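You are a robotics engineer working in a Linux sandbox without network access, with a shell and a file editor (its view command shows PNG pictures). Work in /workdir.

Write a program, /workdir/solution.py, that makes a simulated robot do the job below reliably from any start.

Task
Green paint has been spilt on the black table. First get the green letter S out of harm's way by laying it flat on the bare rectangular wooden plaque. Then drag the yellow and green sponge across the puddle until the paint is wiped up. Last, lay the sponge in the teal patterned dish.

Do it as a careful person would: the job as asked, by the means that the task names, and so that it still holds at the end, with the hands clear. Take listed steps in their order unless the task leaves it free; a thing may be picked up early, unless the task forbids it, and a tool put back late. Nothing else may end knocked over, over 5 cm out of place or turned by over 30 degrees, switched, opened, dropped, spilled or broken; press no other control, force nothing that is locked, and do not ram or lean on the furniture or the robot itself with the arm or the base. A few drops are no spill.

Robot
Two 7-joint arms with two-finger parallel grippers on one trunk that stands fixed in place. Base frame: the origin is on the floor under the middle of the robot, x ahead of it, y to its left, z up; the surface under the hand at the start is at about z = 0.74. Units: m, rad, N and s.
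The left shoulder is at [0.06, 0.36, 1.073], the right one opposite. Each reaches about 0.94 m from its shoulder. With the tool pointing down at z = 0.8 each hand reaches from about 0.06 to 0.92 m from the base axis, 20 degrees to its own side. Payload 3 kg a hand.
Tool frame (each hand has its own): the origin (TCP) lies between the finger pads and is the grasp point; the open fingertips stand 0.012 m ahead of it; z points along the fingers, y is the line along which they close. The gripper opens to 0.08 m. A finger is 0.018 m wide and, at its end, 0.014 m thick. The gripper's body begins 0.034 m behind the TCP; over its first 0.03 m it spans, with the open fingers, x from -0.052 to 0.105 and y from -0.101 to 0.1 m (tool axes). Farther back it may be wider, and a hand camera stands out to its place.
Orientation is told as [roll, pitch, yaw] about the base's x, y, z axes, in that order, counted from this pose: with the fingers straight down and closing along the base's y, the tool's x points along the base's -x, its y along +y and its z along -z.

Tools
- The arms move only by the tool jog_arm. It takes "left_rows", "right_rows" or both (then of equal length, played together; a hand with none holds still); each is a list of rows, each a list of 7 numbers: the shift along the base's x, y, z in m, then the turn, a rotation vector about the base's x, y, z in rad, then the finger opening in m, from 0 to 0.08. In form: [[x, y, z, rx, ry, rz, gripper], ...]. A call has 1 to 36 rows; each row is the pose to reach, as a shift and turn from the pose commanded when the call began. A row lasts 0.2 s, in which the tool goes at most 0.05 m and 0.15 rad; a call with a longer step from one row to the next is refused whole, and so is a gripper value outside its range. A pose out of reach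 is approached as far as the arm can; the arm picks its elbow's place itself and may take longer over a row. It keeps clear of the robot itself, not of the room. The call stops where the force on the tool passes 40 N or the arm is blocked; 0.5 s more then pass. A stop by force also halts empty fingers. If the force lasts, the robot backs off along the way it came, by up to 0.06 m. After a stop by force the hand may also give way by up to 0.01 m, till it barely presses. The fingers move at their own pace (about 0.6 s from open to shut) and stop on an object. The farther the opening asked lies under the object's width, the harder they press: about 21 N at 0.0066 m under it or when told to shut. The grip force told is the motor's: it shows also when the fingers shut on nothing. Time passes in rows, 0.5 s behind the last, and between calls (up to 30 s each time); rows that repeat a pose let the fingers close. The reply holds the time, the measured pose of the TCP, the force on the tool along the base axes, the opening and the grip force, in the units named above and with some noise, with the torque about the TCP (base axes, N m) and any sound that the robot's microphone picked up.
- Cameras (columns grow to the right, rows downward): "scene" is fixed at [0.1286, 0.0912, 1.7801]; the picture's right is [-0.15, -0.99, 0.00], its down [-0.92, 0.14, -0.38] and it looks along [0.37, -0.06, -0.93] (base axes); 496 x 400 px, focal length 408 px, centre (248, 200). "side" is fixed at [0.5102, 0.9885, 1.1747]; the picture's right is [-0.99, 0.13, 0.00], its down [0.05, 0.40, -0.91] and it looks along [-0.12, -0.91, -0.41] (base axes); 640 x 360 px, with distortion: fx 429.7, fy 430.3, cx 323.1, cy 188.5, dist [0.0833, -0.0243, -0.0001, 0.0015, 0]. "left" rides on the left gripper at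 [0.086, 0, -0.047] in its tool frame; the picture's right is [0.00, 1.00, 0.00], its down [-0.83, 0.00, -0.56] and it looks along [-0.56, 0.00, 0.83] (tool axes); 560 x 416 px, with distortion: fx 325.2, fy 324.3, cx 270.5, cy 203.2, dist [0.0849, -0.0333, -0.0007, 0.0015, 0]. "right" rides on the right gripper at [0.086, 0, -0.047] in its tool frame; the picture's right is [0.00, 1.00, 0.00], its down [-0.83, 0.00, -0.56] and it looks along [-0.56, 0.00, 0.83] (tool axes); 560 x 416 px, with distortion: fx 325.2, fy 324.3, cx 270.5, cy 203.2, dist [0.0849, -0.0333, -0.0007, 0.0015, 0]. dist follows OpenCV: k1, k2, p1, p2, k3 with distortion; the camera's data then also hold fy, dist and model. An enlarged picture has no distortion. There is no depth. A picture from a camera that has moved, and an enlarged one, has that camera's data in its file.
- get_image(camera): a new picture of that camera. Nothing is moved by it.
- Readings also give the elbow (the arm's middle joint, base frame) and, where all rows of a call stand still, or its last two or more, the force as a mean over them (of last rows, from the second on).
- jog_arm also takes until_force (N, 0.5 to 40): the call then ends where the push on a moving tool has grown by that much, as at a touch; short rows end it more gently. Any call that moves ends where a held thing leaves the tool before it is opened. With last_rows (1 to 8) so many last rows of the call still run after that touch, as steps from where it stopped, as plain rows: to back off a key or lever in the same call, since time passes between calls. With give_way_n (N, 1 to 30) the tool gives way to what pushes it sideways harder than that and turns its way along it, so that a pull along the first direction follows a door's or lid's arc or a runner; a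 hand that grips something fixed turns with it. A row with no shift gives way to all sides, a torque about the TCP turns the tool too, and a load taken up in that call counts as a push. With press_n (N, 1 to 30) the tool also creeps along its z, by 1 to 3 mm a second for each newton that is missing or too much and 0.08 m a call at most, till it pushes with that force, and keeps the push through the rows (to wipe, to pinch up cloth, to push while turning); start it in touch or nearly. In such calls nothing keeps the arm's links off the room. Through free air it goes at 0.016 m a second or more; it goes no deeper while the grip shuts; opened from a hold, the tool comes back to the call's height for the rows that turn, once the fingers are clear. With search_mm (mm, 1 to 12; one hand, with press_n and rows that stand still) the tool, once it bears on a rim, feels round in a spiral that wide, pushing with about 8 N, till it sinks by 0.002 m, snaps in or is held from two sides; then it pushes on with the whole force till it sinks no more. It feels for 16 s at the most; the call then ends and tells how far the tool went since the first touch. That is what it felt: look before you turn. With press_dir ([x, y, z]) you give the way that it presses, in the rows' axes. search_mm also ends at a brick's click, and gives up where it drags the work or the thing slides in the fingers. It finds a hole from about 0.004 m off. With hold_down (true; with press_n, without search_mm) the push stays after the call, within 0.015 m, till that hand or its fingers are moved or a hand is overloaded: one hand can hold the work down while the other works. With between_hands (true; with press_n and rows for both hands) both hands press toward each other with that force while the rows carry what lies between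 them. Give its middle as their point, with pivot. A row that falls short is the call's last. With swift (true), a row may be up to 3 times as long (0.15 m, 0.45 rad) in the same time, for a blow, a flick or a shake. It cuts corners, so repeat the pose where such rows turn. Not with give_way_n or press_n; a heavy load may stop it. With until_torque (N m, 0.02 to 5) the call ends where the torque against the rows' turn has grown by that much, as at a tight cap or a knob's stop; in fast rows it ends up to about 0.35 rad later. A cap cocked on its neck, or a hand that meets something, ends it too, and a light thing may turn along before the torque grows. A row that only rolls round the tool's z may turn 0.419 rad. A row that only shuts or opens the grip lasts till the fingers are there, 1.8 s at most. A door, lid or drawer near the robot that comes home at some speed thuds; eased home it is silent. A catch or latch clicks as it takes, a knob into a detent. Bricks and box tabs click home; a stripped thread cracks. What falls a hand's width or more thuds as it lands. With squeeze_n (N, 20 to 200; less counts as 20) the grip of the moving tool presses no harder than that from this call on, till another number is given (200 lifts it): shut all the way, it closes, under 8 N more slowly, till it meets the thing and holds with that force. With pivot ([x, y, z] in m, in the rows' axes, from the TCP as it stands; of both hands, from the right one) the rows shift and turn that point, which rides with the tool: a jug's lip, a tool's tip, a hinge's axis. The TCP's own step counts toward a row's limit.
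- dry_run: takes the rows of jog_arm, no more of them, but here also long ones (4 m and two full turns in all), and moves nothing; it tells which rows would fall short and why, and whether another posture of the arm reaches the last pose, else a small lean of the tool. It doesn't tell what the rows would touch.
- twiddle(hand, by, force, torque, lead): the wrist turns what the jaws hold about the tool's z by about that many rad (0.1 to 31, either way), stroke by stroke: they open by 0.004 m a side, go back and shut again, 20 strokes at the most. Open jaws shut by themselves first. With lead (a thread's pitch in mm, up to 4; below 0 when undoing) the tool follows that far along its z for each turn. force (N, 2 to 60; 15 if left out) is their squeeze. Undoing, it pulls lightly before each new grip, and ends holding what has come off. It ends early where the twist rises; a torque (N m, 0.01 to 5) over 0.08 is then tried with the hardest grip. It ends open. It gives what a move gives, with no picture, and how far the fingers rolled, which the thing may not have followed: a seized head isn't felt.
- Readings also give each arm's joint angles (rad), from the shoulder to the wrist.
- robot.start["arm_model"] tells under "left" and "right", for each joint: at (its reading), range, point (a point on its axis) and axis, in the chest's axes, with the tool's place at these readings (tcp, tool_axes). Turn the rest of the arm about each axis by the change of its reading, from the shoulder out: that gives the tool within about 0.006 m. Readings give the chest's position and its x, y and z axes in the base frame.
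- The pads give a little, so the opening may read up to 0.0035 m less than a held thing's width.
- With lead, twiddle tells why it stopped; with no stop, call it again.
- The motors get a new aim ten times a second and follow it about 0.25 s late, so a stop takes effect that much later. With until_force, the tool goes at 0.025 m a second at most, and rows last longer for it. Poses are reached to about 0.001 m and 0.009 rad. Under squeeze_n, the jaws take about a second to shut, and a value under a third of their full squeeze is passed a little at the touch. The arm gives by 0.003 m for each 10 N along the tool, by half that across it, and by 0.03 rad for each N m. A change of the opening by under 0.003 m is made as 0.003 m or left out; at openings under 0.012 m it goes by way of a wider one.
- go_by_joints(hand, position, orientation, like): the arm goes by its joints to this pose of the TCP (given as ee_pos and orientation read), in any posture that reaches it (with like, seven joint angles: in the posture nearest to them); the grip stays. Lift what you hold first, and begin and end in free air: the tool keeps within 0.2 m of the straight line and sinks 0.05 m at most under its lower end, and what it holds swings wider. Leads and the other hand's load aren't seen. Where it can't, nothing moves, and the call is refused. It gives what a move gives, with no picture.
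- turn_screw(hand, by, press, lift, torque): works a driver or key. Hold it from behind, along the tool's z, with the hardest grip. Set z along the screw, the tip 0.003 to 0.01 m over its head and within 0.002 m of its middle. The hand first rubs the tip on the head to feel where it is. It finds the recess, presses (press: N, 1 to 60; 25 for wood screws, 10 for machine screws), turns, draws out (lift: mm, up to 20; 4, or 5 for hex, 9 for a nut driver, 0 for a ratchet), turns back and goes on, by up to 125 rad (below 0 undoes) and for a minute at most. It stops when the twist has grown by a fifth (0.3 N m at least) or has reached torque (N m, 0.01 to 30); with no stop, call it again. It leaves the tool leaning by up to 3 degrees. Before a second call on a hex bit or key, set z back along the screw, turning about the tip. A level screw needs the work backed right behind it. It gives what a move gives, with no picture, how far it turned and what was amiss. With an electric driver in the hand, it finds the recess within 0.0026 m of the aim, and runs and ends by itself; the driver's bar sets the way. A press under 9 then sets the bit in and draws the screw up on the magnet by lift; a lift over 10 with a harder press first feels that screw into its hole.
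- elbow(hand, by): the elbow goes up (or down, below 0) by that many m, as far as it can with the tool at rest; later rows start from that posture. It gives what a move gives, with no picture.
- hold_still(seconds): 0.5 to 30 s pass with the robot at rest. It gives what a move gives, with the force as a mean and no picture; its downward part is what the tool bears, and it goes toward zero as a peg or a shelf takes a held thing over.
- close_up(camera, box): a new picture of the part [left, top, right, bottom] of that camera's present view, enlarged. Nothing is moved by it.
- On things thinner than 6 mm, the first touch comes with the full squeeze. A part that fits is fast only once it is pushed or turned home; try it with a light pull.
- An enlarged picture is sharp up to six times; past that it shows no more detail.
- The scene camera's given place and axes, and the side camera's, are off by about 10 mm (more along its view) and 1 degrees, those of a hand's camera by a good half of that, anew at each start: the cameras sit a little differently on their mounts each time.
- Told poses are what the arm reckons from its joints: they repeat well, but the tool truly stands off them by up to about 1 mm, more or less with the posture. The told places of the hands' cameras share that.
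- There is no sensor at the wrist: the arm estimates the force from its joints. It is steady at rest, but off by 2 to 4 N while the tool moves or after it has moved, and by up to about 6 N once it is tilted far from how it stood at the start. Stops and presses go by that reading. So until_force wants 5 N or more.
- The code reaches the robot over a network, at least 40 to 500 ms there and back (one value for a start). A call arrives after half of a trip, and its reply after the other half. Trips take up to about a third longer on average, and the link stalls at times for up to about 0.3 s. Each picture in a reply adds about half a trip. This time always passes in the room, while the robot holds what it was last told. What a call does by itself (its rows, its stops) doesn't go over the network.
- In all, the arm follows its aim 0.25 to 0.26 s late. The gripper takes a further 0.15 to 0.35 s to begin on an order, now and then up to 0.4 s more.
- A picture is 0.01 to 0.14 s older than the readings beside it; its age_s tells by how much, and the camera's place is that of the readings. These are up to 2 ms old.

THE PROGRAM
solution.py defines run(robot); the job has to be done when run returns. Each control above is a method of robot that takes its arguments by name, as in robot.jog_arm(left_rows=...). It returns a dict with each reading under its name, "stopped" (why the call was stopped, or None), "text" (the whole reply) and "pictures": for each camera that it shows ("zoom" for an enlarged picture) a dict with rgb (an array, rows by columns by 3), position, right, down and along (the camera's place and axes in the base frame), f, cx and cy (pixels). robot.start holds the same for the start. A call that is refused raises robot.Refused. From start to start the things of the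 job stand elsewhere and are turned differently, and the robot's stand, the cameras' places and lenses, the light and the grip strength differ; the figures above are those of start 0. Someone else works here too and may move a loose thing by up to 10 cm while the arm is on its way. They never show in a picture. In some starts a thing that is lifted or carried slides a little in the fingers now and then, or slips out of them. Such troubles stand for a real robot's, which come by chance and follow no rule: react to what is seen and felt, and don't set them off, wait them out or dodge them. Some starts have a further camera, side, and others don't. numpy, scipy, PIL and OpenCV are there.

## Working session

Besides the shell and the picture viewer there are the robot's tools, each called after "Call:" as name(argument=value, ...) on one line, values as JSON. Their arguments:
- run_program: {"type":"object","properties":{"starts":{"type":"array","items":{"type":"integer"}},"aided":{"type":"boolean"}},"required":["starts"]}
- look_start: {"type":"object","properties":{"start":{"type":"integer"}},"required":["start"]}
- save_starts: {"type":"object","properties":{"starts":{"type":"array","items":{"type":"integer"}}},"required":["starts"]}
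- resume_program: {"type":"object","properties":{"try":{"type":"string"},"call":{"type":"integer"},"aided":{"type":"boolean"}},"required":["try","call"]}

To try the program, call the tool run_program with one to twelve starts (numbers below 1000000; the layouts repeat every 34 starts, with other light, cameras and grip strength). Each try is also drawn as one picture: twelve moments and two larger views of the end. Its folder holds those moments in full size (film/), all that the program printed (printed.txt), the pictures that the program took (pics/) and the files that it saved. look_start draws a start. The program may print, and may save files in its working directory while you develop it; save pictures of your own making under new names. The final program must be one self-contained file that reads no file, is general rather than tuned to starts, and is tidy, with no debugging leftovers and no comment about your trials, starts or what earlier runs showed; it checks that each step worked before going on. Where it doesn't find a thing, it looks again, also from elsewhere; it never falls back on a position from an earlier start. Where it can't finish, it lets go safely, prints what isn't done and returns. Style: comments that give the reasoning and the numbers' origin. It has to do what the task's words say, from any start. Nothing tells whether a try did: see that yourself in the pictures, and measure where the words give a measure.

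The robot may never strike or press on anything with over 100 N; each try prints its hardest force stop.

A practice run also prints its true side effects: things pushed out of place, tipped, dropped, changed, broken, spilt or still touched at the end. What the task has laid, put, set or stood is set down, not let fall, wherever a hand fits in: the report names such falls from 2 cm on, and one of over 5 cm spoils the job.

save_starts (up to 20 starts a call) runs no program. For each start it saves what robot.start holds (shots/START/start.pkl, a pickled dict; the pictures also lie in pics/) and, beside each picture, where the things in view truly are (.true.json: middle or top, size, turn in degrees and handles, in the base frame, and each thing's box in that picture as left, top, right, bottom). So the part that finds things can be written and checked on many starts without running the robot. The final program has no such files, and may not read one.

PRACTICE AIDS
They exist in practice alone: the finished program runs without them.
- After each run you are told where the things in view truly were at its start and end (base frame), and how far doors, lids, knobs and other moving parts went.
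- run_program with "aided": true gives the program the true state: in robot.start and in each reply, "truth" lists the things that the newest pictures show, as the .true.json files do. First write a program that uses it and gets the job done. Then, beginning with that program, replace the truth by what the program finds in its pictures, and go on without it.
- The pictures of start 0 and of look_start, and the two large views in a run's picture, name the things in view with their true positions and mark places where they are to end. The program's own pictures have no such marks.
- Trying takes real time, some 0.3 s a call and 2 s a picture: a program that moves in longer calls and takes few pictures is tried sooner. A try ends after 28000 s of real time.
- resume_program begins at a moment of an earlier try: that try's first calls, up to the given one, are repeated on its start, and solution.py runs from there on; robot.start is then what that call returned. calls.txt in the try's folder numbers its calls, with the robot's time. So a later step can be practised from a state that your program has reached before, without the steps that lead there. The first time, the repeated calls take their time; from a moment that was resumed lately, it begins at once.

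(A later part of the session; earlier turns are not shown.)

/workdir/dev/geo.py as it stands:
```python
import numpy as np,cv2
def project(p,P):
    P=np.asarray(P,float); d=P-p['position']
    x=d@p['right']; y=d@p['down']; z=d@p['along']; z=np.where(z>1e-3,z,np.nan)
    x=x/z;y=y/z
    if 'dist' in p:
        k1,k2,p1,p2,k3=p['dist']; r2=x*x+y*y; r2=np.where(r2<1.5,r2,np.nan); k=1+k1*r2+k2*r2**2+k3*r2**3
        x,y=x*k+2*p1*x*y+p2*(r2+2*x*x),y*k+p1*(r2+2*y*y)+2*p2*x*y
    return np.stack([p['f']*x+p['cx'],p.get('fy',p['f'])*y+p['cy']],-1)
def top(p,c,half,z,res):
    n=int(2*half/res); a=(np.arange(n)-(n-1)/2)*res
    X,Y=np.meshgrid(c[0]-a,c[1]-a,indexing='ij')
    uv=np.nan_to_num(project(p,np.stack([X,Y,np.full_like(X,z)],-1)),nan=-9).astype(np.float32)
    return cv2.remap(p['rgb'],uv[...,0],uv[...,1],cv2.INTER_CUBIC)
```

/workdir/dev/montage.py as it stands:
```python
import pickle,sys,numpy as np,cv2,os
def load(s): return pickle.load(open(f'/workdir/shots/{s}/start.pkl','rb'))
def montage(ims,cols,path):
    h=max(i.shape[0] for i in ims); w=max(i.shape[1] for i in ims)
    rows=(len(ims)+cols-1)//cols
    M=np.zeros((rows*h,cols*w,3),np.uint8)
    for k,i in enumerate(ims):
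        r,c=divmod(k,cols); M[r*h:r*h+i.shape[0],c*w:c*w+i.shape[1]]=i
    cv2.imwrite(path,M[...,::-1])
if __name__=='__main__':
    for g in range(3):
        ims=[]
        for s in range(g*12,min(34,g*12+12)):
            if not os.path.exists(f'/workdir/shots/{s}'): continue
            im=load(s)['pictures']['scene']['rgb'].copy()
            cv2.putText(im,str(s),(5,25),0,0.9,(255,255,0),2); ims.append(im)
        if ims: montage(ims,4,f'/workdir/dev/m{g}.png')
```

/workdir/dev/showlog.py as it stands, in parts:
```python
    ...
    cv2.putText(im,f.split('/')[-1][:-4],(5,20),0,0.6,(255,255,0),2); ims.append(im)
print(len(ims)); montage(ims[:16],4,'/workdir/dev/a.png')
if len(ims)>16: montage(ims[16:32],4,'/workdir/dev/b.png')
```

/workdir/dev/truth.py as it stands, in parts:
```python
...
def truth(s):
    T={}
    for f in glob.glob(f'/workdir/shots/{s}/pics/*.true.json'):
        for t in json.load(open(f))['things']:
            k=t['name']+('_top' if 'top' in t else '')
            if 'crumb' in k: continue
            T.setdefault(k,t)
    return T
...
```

```bash
cd /workdir; for s in 1 2 5; do echo == $s; grep -n -B30 -m1 'right \[ 0.[345].*0.93' runs/006_start$s/printed.txt | cut -c1-190 | tail -27; done; for s in 3 4 6 7 8 9 10 11 12; do echo == $s; grep -E '^(shut|lift|down|set).* left' runs/006_start$s/printed.txt | awk '{print $1,$(NF-2),$(NF-1),$NF}' | tr '\n' ';'; echo;  grep CHANGE runs/006_start$s/printed.txt | grep -E 'plaque|mug|letter' | grep -v daisy; done
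```

```text
== 1
1- 2.7 left [0.45 0.6  1.05] [0.4499, 0.5998, 1.0501] [-0.002, 0.0, -0.001] F [1.5, -1.4, 1.6] [-0.08, 0.16, 0.02] 0.0799 0.1 None
2- 5.3 right [ 0.45 -0.6   1.05] [0.4499, -0.6003, 1.0505] [0.003, 0.0, 0.002] F [0.7, 0.3, 1.4] [-0.03, 0.19, -0.05] 0.0799 0.0 None
3- 9.2 left [0.685 0.024 0.95 ] [0.685, 0.0236, 0.9489] [0.0, 0.002, -0.132] F [-0.1, 0.8, 1.6] [-0.21, 0.07, 0.2] 0.0799 0.1 None
4- 11.3 left [0.685 0.024 0.88 ] [0.6851, 0.0241, 0.8801] [0.0, 0.0, -0.934] F [1.2, -0.9, 2.6] [0.04, 0.03, 0.04] 0.0799 0.1 None
5- 13.3 left [0.685 0.024 0.87 ] [0.6852, 0.0241, 0.87] [-0.002, 0.0, -1.833] F [1.3, -0.9, 1.2] [-0.03, 0.08, 0.07] 0.0369 0.0 None
6- 14.4 left [0.685 0.024 0.82 ] [0.6856, 0.0239, 0.8209] [0.0, 0.0, -1.829] F [1.2, -0.2, 0.4] [0.14, 0.14, 0.09] 0.0369 0.1 None
7-   CHANGE daisy letter [0.688, 0.024, 0.758] -90.0 -> [0.723, -0.012, 0.758] -89.0 0
8- 15.4 left [ 0.72   -0.0121  0.795 ] [0.7198, -0.0119, 0.7947] [-0.002, -0.002, -1.813] F [1.5, -0.4, 0.6] [0.06, 0.19, -0.01] 0.0369 0.1 None
9-   CHANGE daisy letter [0.723, -0.012, 0.758] -89.0 -> [0.751, -0.041, 0.758] -89.0 0
10-down 16.9 left [ 0.72   -0.0121  0.762 ] [0.7208, -0.012, 0.788] [0.0, -0.002, -1.812] F [1.0, -1.0, 2.1] [0.03, 0.02, 0.11] 0.0369 0.0 stopped in row 4 (left hand): the force on the tool
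11-shut 17.9 left [ 0.72   -0.0121  0.762 ] [0.7237, -0.0142, 0.788] [-0.002, -0.002, -1.814] F [1.3, -0.5, 1.4] [-0.01, 0.02, -0.09] 0.0338 3.6 stopped in row 3 (left hand): the force on th
12-   CHANGE daisy letter [0.751, -0.041, 0.758] -89.0 -> [0.766, -0.048, 0.758] -91.0 0
13-lift 19.7 left [ 0.72   -0.0121  0.83  ] [0.7206, -0.0114, 0.8295] [-0.002, -0.002, -1.812] F [2.6, -1.5, 0.5] [0.07, 0.32, 0.03] 0.0 22.3 None
14- 23.6 left [0.494 0.396 0.83 ] [0.4944, 0.396, 0.8298] [0.0, -0.004, -0.588] F [1.7, -1.0, 1.1] [0.18, 0.13, 0.01] 0.0 22.4 None
15-   CHANGE jar lid [0.878, 0.083, 0.805] -97.0 -> [0.917, 0.334, 0.819] -155.0 0
16- 24.6 left [0.494 0.396 0.8  ] [0.4943, 0.3963, 0.7988] [0.0, 0.0, -0.59] F [0.5, -0.7, 3.9] [0.02, 0.09, 0.13] 0.0 22.2 None
17-set 27.3 left [0.494 0.396 0.772] [0.4948, 0.3966, 0.7716] [0.0, 0.0, -0.59] F [2.0, -1.0, 3.5] [0.18, 0.13, 0.17] 0.0 22.6 None
18-open 29.2 left [0.494 0.396 0.772] [0.4949, 0.3966, 0.7715] [0.0, 0.0, -0.59] F [2.0, -0.9, 3.3] [0.19, 0.14, 0.17] 0.0349 0.0 None
19- 31.4 left [0.494 0.396 0.92 ] [0.4941, 0.3958, 0.9196] [0.0, 0.0, -0.59] F [0.5, 0.0, -0.4] [-0.03, 0.06, 0.08] 0.0349 0.1 None
20- 34.2 left [0.45 0.6  1.05] [0.4514, 0.5997, 1.0495] [-0.001, 0.003, 0.0] F [0.9, 0.1, 0.3] [0.01, 0.05, -0.01] 0.0349 0.0 None
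21: 38.0 right [ 0.489 -0.09   0.93 ] [0.4888, -0.0898, 0.93] [0.0, 0.002, 1.897] F [1.3, -0.9, 1.3] [-0.05, 0.11, 0.0] 0.0799 0.1 None
== 2
1- 2.6 left [0.45 0.6  1.05] [0.4491, 0.6003, 1.0503] [-0.004, -0.001, -0.002] F [-0.1, -2.4, 0.5] [0.37, -0.15, -0.12] 0.0801 0.1 None
2- 5.2 right [ 0.45 -0.6   1.05] [0.4494, -0.6002, 1.0498] [0.004, 0.0, 0.0] F [0.1, -0.7, 0.0] [-0.01, 0.23, 0.0] 0.0801 0.0 None
3- 9.2 left [0.717  0.0616 0.95  ] [0.7169, 0.0611, 0.9505] [0.002, -0.002, -0.007] F [-0.8, -1.8, 0.6] [0.2, -0.12, 0.01] 0.0801 0.1 None
4- 11.4 left [0.717  0.0616 0.88  ] [0.7169, 0.0617, 0.8807] [0.003, 0.002, -0.813] F [0.5, 0.4, 2.5] [0.0, -0.04, 0.04] 0.0801 0.0 None
5- 13.6 left [0.717  0.0616 0.87  ] [0.717, 0.0615, 0.87] [0.003, 0.0, -1.712] F [0.4, -0.5, 0.0] [0.1, 0.02, -0.06] 0.0372 0.1 None
6- 14.7 left [0.717  0.0616 0.82  ] [0.7165, 0.0609, 0.8202] [0.003, 0.0, -1.707] F [0.1, -1.8, 0.9] [0.25, 0.05, -0.02] 0.0372 0.0 None
7-   CHANGE daisy letter [0.72, 0.062, 0.758] -83.0 -> [0.673, 0.077, 0.758] -84.0 0
8- 15.9 left [0.67   0.0767 0.795 ] [0.6693, 0.0771, 0.7945] [-0.002, 0.002, -1.726] F [0.5, -1.5, 1.0] [0.18, 0.01, -0.03] 0.0372 0.0 None
9-   CHANGE daisy letter [0.673, 0.077, 0.758] -84.0 -> [0.659, 0.082, 0.758] -84.0 0
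10-down 17.6 left [0.67   0.0767 0.762 ] [0.6703, 0.0765, 0.7858] [0.004, 0.0, -1.724] F [0.2, -1.5, 0.2] [0.2, 0.01, -0.09] 0.0372 0.0 stopped in row 5 (left hand): the force on the tool ch
11-shut 18.6 left [0.67   0.0767 0.762 ] [0.676, 0.0751, 0.7852] [0.031, -0.005, -1.726] F [-0.3, -2.3, 3.9] [0.21, 0.08, -0.03] 0.0 24.5 stopped in row 2 (left hand): the force on the tool 
12-   CHANGE daisy letter [0.659, 0.082, 0.758] -84.0 -> [0.654, 0.082, 0.758] -84.0 0
13-lift 20.8 left [0.67   0.0767 0.83  ] [0.6695, 0.0764, 0.8286] [0.002, 0.003, -1.726] F [0.9, -0.4, 0.5] [0.17, 0.07, -0.04] 0.0 25.9 None
14- 24.1 left [0.468 0.409 0.83 ] [0.4678, 0.4092, 0.8285] [-0.001, -0.009, -0.799] F [-0.1, -1.3, 1.4] [0.18, -0.08, -0.08] 0.0 25.8 None
15-   CHANGE jar lid [0.878, 0.133, 0.805] -97.0 -> [0.917, 0.384, 0.819] -155.0 0
16- 25.3 left [0.468 0.409 0.8  ] [0.4683, 0.409, 0.7981] [-0.003, -0.005, -0.801] F [1.1, -1.4, 0.9] [0.19, 0.05, 0.06] 0.0 26.0 None
17-set 28.1 left [0.468 0.409 0.772] [0.4683, 0.4092, 0.7705] [-0.003, -0.007, -0.801] F [-0.4, -1.4, 3.9] [0.25, -0.14, -0.1] 0.0 25.2 None
18-open 30.3 left [0.468 0.409 0.772] [0.4683, 0.4092, 0.7705] [-0.003, -0.007, -0.801] F [-0.4, -1.6, 3.9] [0.27, -0.14, -0.11] 0.035 0.0 None
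19- 32.5 left [0.468 0.409 0.92 ] [0.4674, 0.4085, 0.9191] [-0.001, -0.007, -0.801] F [0.5, -1.5, -0.1] [0.16, 0.09, -0.13] 0.035 0.1 None
20- 34.8 left [0.45 0.6  1.05] [0.4494, 0.6002, 1.0493] [-0.002, 0.002, 0.001] F [2.3, -1.0, 0.6] [0.14, 0.22, -0.03] 0.035 0.1 None
21: 38.4 right [ 0.458 -0.111  0.93 ] [0.457, -0.1104, 0.9301] [-0.003, 0.004, -0.229] F [-1.0, -0.4, 0.1] [0.07, -0.1, 0.06] 0.0801 0.1 None
== 5
1- 2.6 left [0.45 0.6  1.05] [0.4492, 0.6007, 1.0499] [-0.003, -0.002, 0.0] F [1.2, -1.8, 0.8] [0.22, 0.03, -0.17] 0.0801 0.1 None
2- 5.2 right [ 0.45 -0.6   1.05] [0.4494, -0.6002, 1.0501] [0.002, -0.002, 0.004] F [3.2, -0.3, 0.9] [-0.07, 0.28, 0.14] 0.0801 0.1 None
3- 9.2 left [0.685 0.024 0.95 ] [0.685, 0.024, 0.9506] [0.005, 0.002, -0.128] F [0.0, 0.7, 1.0] [-0.25, 0.08, -0.3] 0.0801 0.1 None
4- 11.4 left [0.685 0.024 0.88 ] [0.6852, 0.0243, 0.8802] [0.004, 0.0, -0.934] F [0.1, -0.1, 2.7] [-0.1, 0.03, -0.1] 0.0801 0.0 None
5- 13.6 left [0.685 0.024 0.87 ] [0.6854, 0.0248, 0.8699] [-0.003, -0.003, -1.833] F [0.9, -0.6, 2.4] [-0.03, 0.05, -0.02] 0.0375 0.1 None
6- 14.8 left [0.685 0.024 0.82 ] [0.6849, 0.0239, 0.8201] [-0.002, -0.005, -1.829] F [-0.2, -0.3, 1.8] [-0.05, 0.13, -0.02] 0.0375 0.0 None
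7- 15.7 left [0.685 0.024 0.795] [0.685, 0.0242, 0.7964] [-0.002, -0.005, -1.829] F [-0.2, 0.4, 0.7] [-0.15, 0.1, -0.05] 0.0375 0.0 None
8-down 18.0 left [0.685 0.024 0.762] [0.6849, 0.024, 0.7632] [-0.003, -0.005, -1.829] F [1.4, -0.7, 4.4] [0.05, 0.14, -0.21] 0.0372 0.1 None
9-shut 20.1 left [0.685 0.024 0.762] [0.6851, 0.0243, 0.7624] [-0.002, -0.005, -1.829] F [0.5, -1.0, 3.2] [-0.1, -0.14, -0.23] 0.0277 35.5 None
10-lift 21.7 left [0.685 0.024 0.83 ] [0.6848, 0.0248, 0.8176] [-0.003, -0.005, -1.829] F [0.2, -0.5, 1.0] [0.01, -0.02, -0.35] 0.0056 0.0 stopped in row 5 (left hand): the held thing left t
11- 25.1 left [0.465 0.34  0.83 ] [0.4649, 0.3401, 0.8296] [-0.004, -0.002, -0.326] F [0.0, -1.0, 2.2] [0.03, -0.01, -0.09] 0.0 28.1 None
12-   CHANGE bare plaque [0.465, 0.34, 0.749] -94.0 -> [0.507, 0.425, 0.749] -94.0 0
13- 26.9 left [0.507 0.425 0.8  ] [0.5072, 0.4254, 0.8005] [-0.005, 0.004, -0.332] F [-0.4, -1.2, 1.4] [0.05, -0.19, -0.24] 0.0 27.8 None
14-   CHANGE jar lid [0.878, 0.082, 0.805] -97.0 -> [0.917, 0.334, 0.819] -155.0 0
15-set 29.6 left [0.507 0.425 0.772] [0.5066, 0.4252, 0.772] [-0.002, 0.002, -0.33] F [0.0, -0.6, 2.6] [0.04, -0.03, -0.11] 0.0 28.3 None
16-open 31.7 left [0.507 0.425 0.772] [0.5067, 0.4253, 0.7719] [-0.002, 0.002, -0.33] F [0.1, -0.5, 2.5] [0.04, -0.01, -0.12] 0.035 0.1 None
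17- 33.9 left [0.507 0.425 0.92 ] [0.5065, 0.4248, 0.9202] [-0.002, 0.002, -0.33] F [1.1, 0.0, 0.3] [-0.13, 0.13, -0.26] 0.035 0.1 None
18- 35.9 left [0.45 0.6  1.05] [0.4494, 0.6003, 1.0508] [-0.003, -0.002, -0.002] F [0.9, -0.7, 1.0] [0.08, 0.02, -0.31] 0.035 0.1 None
19: 40.0 right [ 0.512 -0.115  0.93 ] [0.5112, -0.1149, 0.9296] [0.004, -0.004, 1.086] F [0.6, -2.0, 0.0] [0.01, 0.15, -0.04] 0.0801 0.0 None
== 3
down 0.0368 0.1 None;shut 0.0281 22.2 None;lift 0.0281 22.3 None;set the tool got;
== 4
down 0.0367 0.0 None;shut 0.0277 33.0 None;lift 0.0272 33.2 None;set the tool got;
== 6
down 0.0368 0.1 None;shut 0.0282 23.9 None;lift 0.0282 23.7 None;set the tool got;shut the measured one;
== 7
down 0.0368 0.0 None;shut 0.0278 32.8 None;lift 0.0278 33.0 None;set the tool got;
== 8
down 0.0366 0.1 None;shut 0.0276 40.4 None;lift 0.0276 39.7 None;set the tool got;
== 9
down the tool got;shut 0.0271 31.1 None;lift 0.0271 31.0 None;set the tool got;
== 10
down 0.037 0.1 None;shut 0.0277 43.6 None;lift 0.0277 43.8 None;set the tool got;
== 11
down 0.0368 0.0 None;shut 0.0278 20.9 None;lift 0.0278 20.4 None;set the tool got;
== 12
down 0.0365 0.0 None;shut 0.0279 32.0 None;lift 0.0279 31.8 None;set the tool got;
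```

```bash
cd /workdir; grep -E '^(down)' runs/006_start9/printed.txt | cut -c1-250;  grep -E '^shut.*right' runs/006_start6/printed.txt | cut -c1-400; grep -E '^lift.*left' runs/006_start5/printed.txt| cut -c130-500; grep -E '^shut.*left' runs/006_start1/printed.txt| cut -c130-500; python3 - <<'E'
import pickle,sys
sys.path.insert(0,'dev')
from montage import *
ims=[]
for s in range(1,13):
    L=pickle.load(open(f'runs/006_start{s}/log.pkl','rb'))
    R=[r for r in L if 'right' in r['pictures']]
    im=R[5]['pictures']['right']['rgb'].copy()[:300]; cv2.putText(im,str(s),(5,25),0,0.9,(255,255,0),2)
    ims.append(cv2.resize(im,None,fx=.85,fy=.85,interpolation=cv2.INTER_AREA))
montage(ims,4,'dev/a.png')
print(L[3].keys(), [t['name'] for t in L[3]['truth']])
E
```

```text
down 21.8 left [0.627  0.0261 0.762 ] [0.6271, 0.0267, 0.7664] [-0.002, 0.004, -1.869] F [-1.2, 1.4, 1.6] [-0.23, -0.08, -0.12] 0.0376 0.0 stopped in row 7 (left hand): the force on the tool changed by as much as was asked; the commanded pose now lie
shut 54.8 right [ 0.489 -0.134  0.762] [0.4894, -0.1341, 0.7625] [-0.002, 0.001, -0.147] F [0.5, 0.8, 5.4] [0.03, 0.17, -0.06] 0.0384 7.8 stopped in row 1 (right hand): the held thing left the tool; the commanded pose is now the measured one
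56 0.0 stopped in row 5 (left hand): the held thing left the tool; the commanded pose is now the measured one
] 0.0338 3.6 stopped in row 3 (left hand): the force on the tool passed its limit at 42 N (the readings are from after the stop); the commanded pose is now the measured one
0.04 6.9 stopped in row 5 (right hand): the held thing left the tool; the commanded pose is now the measured one
dict_keys(['stopped', 'text', 'taken', 'truth', 'pictures', 'state']) ['daisy letter', 'bare plaque', 'sponge', 'patterned dish', 'filler crumb', 'tub lid', 'filler tub', 'flowered mug', 'jar lid', 'stencilled serif letter', 'mint paint jar', 'water bottle', 'bottle cap', 'mosaic letter', 'phone cover', 'phone']
```

View /workdir/dev/a.png

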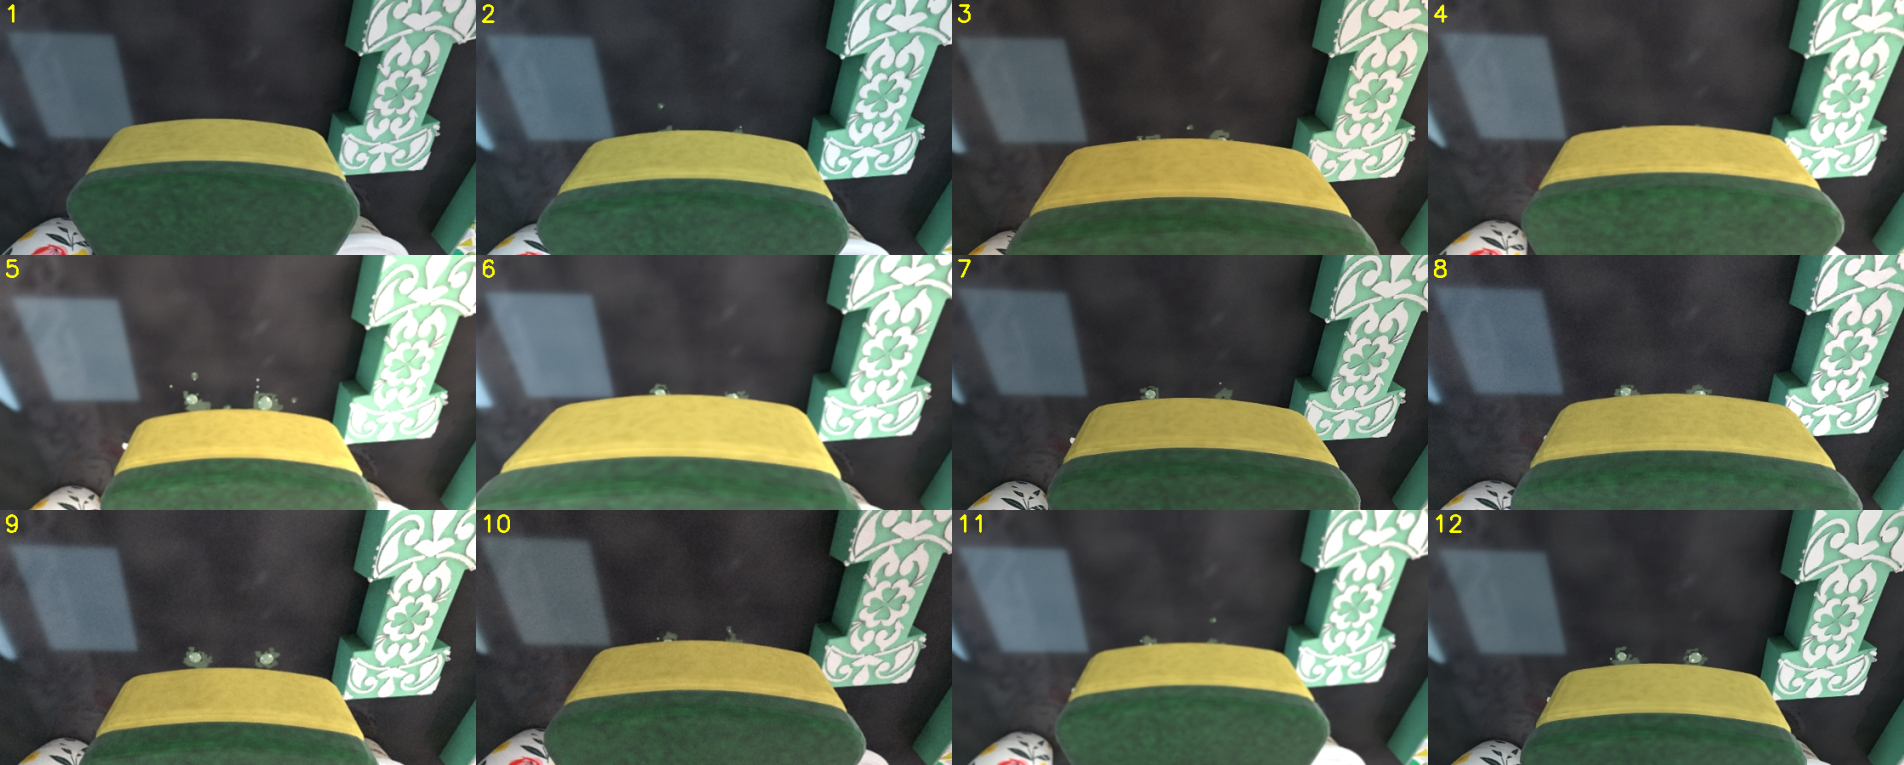

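```bash
cd /workdir; python3 - <<'E'
import sys; sys.path.insert(0,'dev')
from truth import *
for s in range(34):
    T=truth(s); I=np.array(T['stencilled serif letter']['centre'][:2]); off=I-[.563,.206]
    cr=T.get('painted crate'); c=np.array([.93,-.339])+off
    u=np.array([.866,.5]);v=np.array([-.5,.866]); corner=c-.2665*u+.1555*v
    D=T.get('patterned dish')
    def dist(p):
        q=np.abs([(p-c)@u,(p-c)@v])-[.2665,.1555]; return np.linalg.norm(np.maximum(q,0))
    if D:
        d=np.array(D['centre'][:2]); a=np.radians(D['yaw']); n=np.array([-np.sin(a),np.cos(a)]); l=np.array([np.cos(a),np.sin(a)])
        cl=[min(dist(d+k*l+.1*sy*n+sx*.035*l) for sy in np.linspace(-1,1,21) for sx in np.linspace(-1,1,9)) for k in (-.035,0,.035)]
        print(s,cr and np.round(np.array(cr['centre'][:2])-c,3),'dish-crate %.3f'%dist(d),np.round(cl,3),'sponge-mug %.3f'%np.linalg.norm(np.array(T['sponge']['centre'][:2])-([.761,-.095]+off)), T['daisy letter']['foot_top_z'])
E
```

```text
0 [0. 0.] dish-crate 0.158 [0.126 0.091 0.057] sponge-mug 0.329 [0.74, 0.776]
1 None dish-crate 0.107 [0.012 0.007 0.007] sponge-mug 0.277 [0.74, 0.776]
2 None dish-crate 0.139 [0.136 0.101 0.066] sponge-mug 0.303 [0.74, 0.776]
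3 None dish-crate 0.183 [0.061 0.083 0.111] sponge-mug 0.340 [0.74, 0.776]
4 None dish-crate 0.155 [0.054 0.054 0.055] sponge-mug 0.251 [0.74, 0.776]
5 None dish-crate 0.204 [0.124 0.1   0.084] sponge-mug 0.251 [0.74, 0.776]
6 None dish-crate 0.150 [0.039 0.044 0.068] sponge-mug 0.328 [0.74, 0.776]
7 None dish-crate 0.130 [0.012 0.034 0.066] sponge-mug 0.339 [0.74, 0.776]
8 None dish-crate 0.112 [0.042 0.008 0.005] sponge-mug 0.282 [0.74, 0.776]
10 None dish-crate 0.111 [0.01  0.01  0.018] sponge-mug 0.219 [0.74, 0.776]
11 None dish-crate 0.162 [0.138 0.103 0.068] sponge-mug 0.245 [0.74, 0.776]
12 None dish-crate 0.135 [0.014 0.048 0.083] sponge-mug 0.285 [0.74, 0.776]
13 [-0.  0.] dish-crate 0.105 [0.016 0.003 0.003] sponge-mug 0.242 [0.74, 0.776]
14 None dish-crate 0.142 [0.048 0.04  0.04 ] sponge-mug 0.308 [0.74, 0.776]
15 None dish-crate 0.184 [0.087 0.081 0.081] sponge-mug 0.199 [0.74, 0.776]
16 None dish-crate 0.146 [0.061 0.041 0.037] sponge-mug 0.315 [0.74, 0.776]
17 [-0.  0.] dish-crate 0.177 [0.076 0.076 0.077] sponge-mug 0.241 [0.74, 0.776]
18 [-0.    -0.001] dish-crate 0.154 [0.089 0.057 0.032] sponge-mug 0.254 [0.74, 0.776]
19 None dish-crate 0.113 [0.04  0.009 0.005] sponge-mug 0.301 [0.74, 0.776]
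20 None dish-crate 0.079 [0. 0. 0.] sponge-mug 0.299 [0.74, 0.776]
21 None dish-crate 0.156 [0.08  0.056 0.036] sponge-mug 0.294 [0.74, 0.776]
22 [-0.  0.] dish-crate 0.170 [0.071 0.07  0.07 ] sponge-mug 0.307 [0.74, 0.776]
24 [0. 0.] dish-crate 0.138 [0.138 0.103 0.068] sponge-mug 0.307 [0.74, 0.776]
25 None dish-crate 0.142 [0.045 0.041 0.041] sponge-mug 0.278 [0.74, 0.776]
26 None dish-crate 0.120 [0.003 0.024 0.052] sponge-mug 0.302 [0.74, 0.776]
27 None dish-crate 0.180 [0.082 0.078 0.078] sponge-mug 0.250 [0.74, 0.776]
28 None dish-crate 0.146 [0.025 0.055 0.089] sponge-mug 0.308 [0.74, 0.776]
29 None dish-crate 0.116 [0.004 0.016 0.05 ] sponge-mug 0.314 [0.74, 0.776]
30 None dish-crate 0.153 [0.054 0.053 0.053] sponge-mug 0.250 [0.74, 0.776]
31 None dish-crate 0.132 [0.044 0.079 0.114] sponge-mug 0.249 [0.74, 0.776]
32 [ 0.    -0.001] dish-crate 0.164 [0.113 0.079 0.046] sponge-mug 0.230 [0.74, 0.776]
33 None dish-crate 0.166 [0.067 0.066 0.066] sponge-mug 0.300 [0.74, 0.776]
```

```bash
cd /workdir; python3 - <<'E'
import pickle,sys
sys.path.insert(0,'dev')
from montage import *
from geo import *
from scipy.ndimage import gaussian_filter1d, binary_fill_holes
L=pickle.load(open('runs/003_start0/log.pkl','rb'))
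P=[list(r['pictures'].values())[0] for r in L]
res=.0002
im=top(P[5],[.688,.074],.1,.7695,res).astype(np.float32)
g=cv2.GaussianBlur(im[...,1],(0,0),1.5)
m=(g>150)|(cv2.GaussianBlur(im[...,0],(0,0),1.5)>150)
m=binary_fill_holes(cv2.morphologyEx(m.astype(np.uint8),cv2.MORPH_CLOSE,np.ones((9,9))))
n,lab=cv2.connectedComponents(m.astype(np.uint8)); m=(lab==lab[520,520]).astype(np.uint8)
m=cv2.morphologyEx(m,cv2.MORPH_OPEN,cv2.getStructuringElement(cv2.MORPH_ELLIPSE,(7,7)))
c=max(cv2.findContours(m,cv2.RETR_EXTERNAL,cv2.CHAIN_APPROX_NONE)[0],key=len)[:,0].astype(float)
c=gaussian_filter1d(c,5,axis=0,mode='wrap')
ap=cv2.approxPolyDP((c*10).astype(np.int32)[:,None],17,True)[:,0]/10
o=im.astype(np.uint8).copy(); cv2.polylines(o,[ap.round().astype(np.int32)],True,(255,0,0),1)
for q in ap: cv2.circle(o,tuple(int(v) for v in q.round()),3,(0,0,255),-1)
cv2.imwrite('dev/a.png',o[100:,150:900,::-1])
xy=-(ap[:,::-1]-499.5)*res
print(len(xy),xy.min(0),xy.max(0),np.ptp(xy,axis=0))
np.save('dev/s0.npy',xy)
E
```

```text
106 [-0.07388 -0.06   ] [0.0701 0.0519] [0.14398 0.1119 ]
```

View /workdir/dev/a.png

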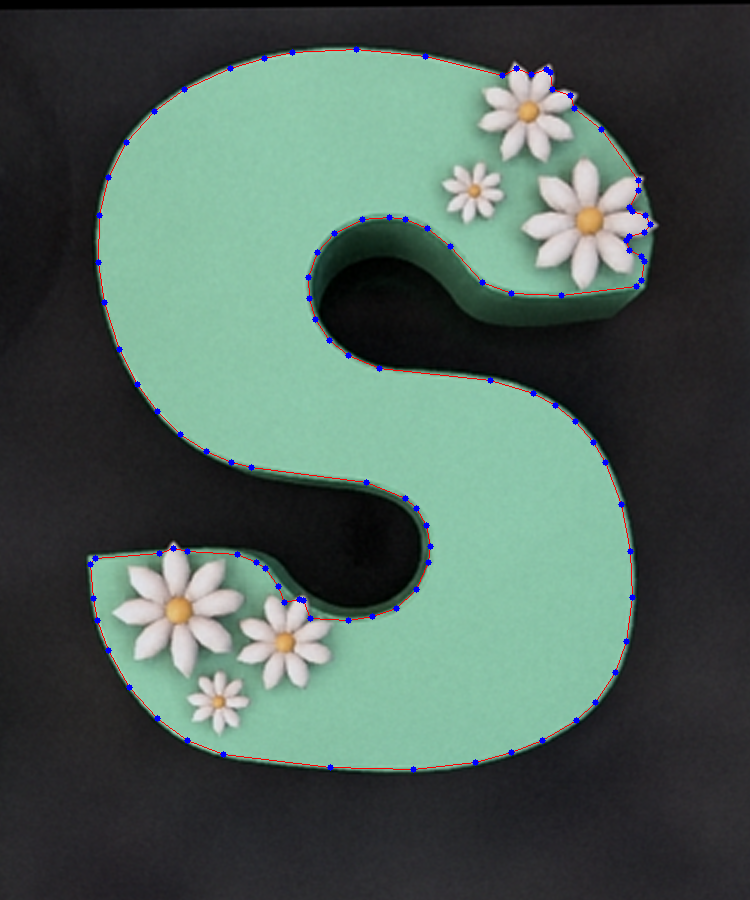

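```bash
cd /workdir; cat > dev/spoly.py <<'E'
import numpy as np
px=[(356,46),(425,53),(500,72),(560,97),(604,128),(640,178),(654,230),(646,286),(560,297),(512,295),(482,284),(450,249),(427,230),(390,219),(360,222),(333,236),(316,255),(310,285),(316,318),(331,341),(352,357),(380,367),(490,378),(535,392),(577,420),(607,461),(624,504),(633,551),(635,597),(629,642),(617,675),(597,705),(543,742),(476,765),(413,772),(330,770),(222,757),(187,742),(156,719),(127,688),(106,651),(92,600),(87,556),(160,550),(237,551),(265,565),(284,592),(310,612),(348,618),(372,615),(396,606),(415,589),(427,562),(428,535),(416,510),(400,497),(367,484),(250,469),(206,453),(156,413),(118,350),(102,302),(96,250),(106,176),(125,141),(153,109),(184,87),(230,66),(292,50)]
S=np.array([((409-y)*.2,(370.5-x)*.2) for x,y in px])[::-1]
if __name__=='__main__':
    print(0.5*np.sum(S[:,0]*np.roll(S[:,1],-1)-S[:,1]*np.roll(S[:,0],-1)))
    print([(round(float(a),1),round(float(b),1)) for a,b in S])
E
python3 dev/spoly.py; cat > dev/colstat.py <<'E'
import pickle,sys,json,glob
sys.path.insert(0,'/workdir/dev')
from geo import *; from truth import truth
from collections import defaultdict
D=defaultdict(list)
def add(p,T,tag):
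    im=cv2.GaussianBlur(p['rgb'],(0,0),1).astype(float)
    v=im.max(2); px=im[(v<np.percentile(v,60))&((v-im.min(2))<0.35*v+3)]
    grey=np.median(px,0); 
    def samp(name,P):
        uv=project(p,np.array(P)); ok=np.isfinite(uv).all(1)&(uv[:,0]>0)&(uv[:,1]>0)&(uv[:,0]<im.shape[1]-1)&(uv[:,1]<(im.shape[0]-1 if 'dist' not in p else 280))
        if ok.sum()<len(P): return
        c=np.median(im[uv[:,1].astype(int),uv[:,0].astype(int)],0); D[name].append((tag,c,grey))
    def pts(t,off,z):
        a=np.radians(t.get('yaw',0)); R=np.array([[np.cos(a),-np.sin(a)],[np.sin(a),np.cos(a)]])
        return [[*(np.array(t['centre'][:2])+R@np.array(o)),z] for o in off]
    g=[(x,y) for x in (-.012,0,.012) for y in (-.012,0,.012)]
    if 'daisy letter' in T: samp('S',pts(T['daisy letter'],[(-.033+x/2,.025+y) for x,y in g]+[(.033+x/2,-.03+y) for x,y in g],.77))
    if 'bare plaque' in T: samp('plaque',pts(T['bare plaque'],g,.758))
    if 'sponge' in T: samp('sponge',pts(T['sponge'],g,.772))
    if 'patterned dish' in T: samp('dish',pts(T['patterned dish'],[(x*3+y,y*2) for x,y in g],.745))
    if 'stencilled serif letter' in T:
        I=T['stencilled serif letter']['centre']; samp('paint',[[I[0]-.04+x,I[1]-.12+y,.74] for x,y in g]); samp('table',[[I[0]+.07+x,I[1]-.27+y,.74] for x,y in g])
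        samp('crate',[[I[0]+.25+x,I[1]-.6+y,.8] for x,y in g])
for s in sorted(int(d.split('/')[-1]) for d in glob.glob('/workdir/shots/*')):
    d=pickle.load(open(f'/workdir/shots/{s}/start.pkl','rb')); T=truth(s)
    for c in ('scene','left','right'): add(d['pictures'][c],T,(s,c))
for n,L in D.items():
    C=np.array([l[1] for l in L]); G=np.array([l[2] for l in L])
    W=C/(G/G.mean(1,keepdims=True))
    for lab,X in (('raw',C),('wb',W)):
        m=X.mean(1); g=(X[:,1]-(X[:,0]+X[:,2])/2)/m; w=(X[:,0]-X[:,2])/m
        keep={'S':g>.1,'plaque':w>.2,'sponge':g>.2,'dish':w<-.2,'paint':g>.07,'table':m<110,'crate':g>.05}[n]
        f=lambda a:np.round(np.percentile(a[keep],[0,10,50,90,100]),2)
        print(n,lab,keep.sum(),len(L),'lum',f(m).astype(int),'green',f(g),'warm',f(w))
E
python3 dev/colstat.py
```

```text
10938.66
[(71.8, 15.7), (68.6, 28.1), (64.4, 37.3), (60.0, 43.5), (53.6, 49.1), (46.6, 52.9), (31.8, 54.9), (21.4, 53.7), (11.8, 50.5), (-0.8, 42.9), (-8.8, 32.9), (-12.0, 24.1), (-15.0, 0.7), (-17.6, -5.9), (-20.2, -9.1), (-25.2, -11.5), (-30.6, -11.3), (-36.0, -8.9), (-39.4, -5.1), (-41.2, -0.3), (-41.8, 4.5), (-40.6, 12.1), (-36.6, 17.3), (-31.2, 21.1), (-28.4, 26.7), (-28.2, 42.1), (-29.4, 56.7), (-38.2, 55.7), (-48.4, 52.9), (-55.8, 48.7), (-62.0, 42.9), (-66.6, 36.7), (-69.6, 29.7), (-72.2, 8.1), (-72.6, -8.5), (-71.2, -21.1), (-66.6, -34.5), (-59.2, -45.3), (-53.2, -49.3), (-46.6, -51.7), (-37.6, -52.9), (-28.4, -52.5), (-19.0, -50.7), (-10.4, -47.3), (-2.2, -41.3), (3.4, -32.9), (6.2, -23.9), (8.4, -1.9), (10.4, 3.7), (13.6, 7.9), (18.2, 10.9), (24.8, 12.1), (30.8, 10.9), (34.6, 7.5), (37.4, 2.1), (38.0, -3.9), (35.8, -11.3), (32.0, -15.9), (25.0, -22.3), (22.8, -28.3), (22.4, -37.9), (24.6, -55.1), (35.8, -56.7), (46.2, -53.9), (56.2, -46.7), (62.4, -37.9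), (67.4, -25.9), (71.2, -10.9), (72.6, 2.9)]
S raw 64 64 lum [ 53 131 162 198 226] green [0.19 0.25 0.27 0.3  0.41] warm [-0.41 -0.24 -0.18 -0.12 -0.08]
S wb 64 64 lum [ 53 131 162 198 226] green [0.22 0.28 0.3  0.32 0.44] warm [-0.18 -0.15 -0.12 -0.09 -0.08]
plaque raw 40 42 lum [116 146 166 187 213] green [-0.01  0.    0.02  0.04  0.07] warm [0.36 0.46 0.51 0.6  0.65]
plaque wb 40 42 lum [120 147 166 190 214] green [0.01 0.02 0.03 0.05 0.07] warm [0.46 0.53 0.59 0.63 0.66]
sponge raw 49 50 lum [ 40  51  62  86 110] green [0.46 0.48 0.52 0.54 0.57] warm [-0.24 -0.21 -0.16 -0.08 -0.03]
sponge wb 49 50 lum [ 40  51  61  87 111] green [0.47 0.51 0.54 0.57 0.59] warm [-0.15 -0.13 -0.1  -0.06  0.04]
dish raw 39 42 lum [100 110 146 182 222] green [-0.03  0.11  0.15  0.17  0.19] warm [-0.74 -0.66 -0.53 -0.38 -0.22]
dish wb 38 42 lum [ 97 109 145 182 222] green [0.13 0.14 0.18 0.21 0.23] warm [-0.58 -0.55 -0.48 -0.36 -0.29]
paint raw 54 58 lum [104 113 131 181 195] green [0.09 0.1  0.16 0.18 0.2 ] warm [-0.19 -0.11  0.06  0.14  0.19]
paint wb 55 58 lum [104 113 132 181 195] green [0.12 0.13 0.18 0.2  0.21] warm [-0.12 -0.1   0.12  0.17  0.19]
table raw 68 70 lum [35 41 57 74 86] green [-0.07 -0.06 -0.04 -0.01  0.03] warm [-0.49 -0.16 -0.07  0.    0.09]
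table wb 68 70 lum [35 41 57 74 86] green [-0.04 -0.03 -0.02  0.01  0.06] warm [-0.18 -0.05 -0.    0.05  0.09]
crate raw 25 31 lum [ 84  86  96 129 181] green [0.06 0.07 0.08 0.1  0.11] warm [-0.4  -0.18 -0.08 -0.04 -0.01]
crate wb 25 31 lum [ 84  86  96 129 181] green [0.08 0.09 0.1  0.12 0.13] warm [-0.12 -0.09 -0.03  0.02  0.05]
```

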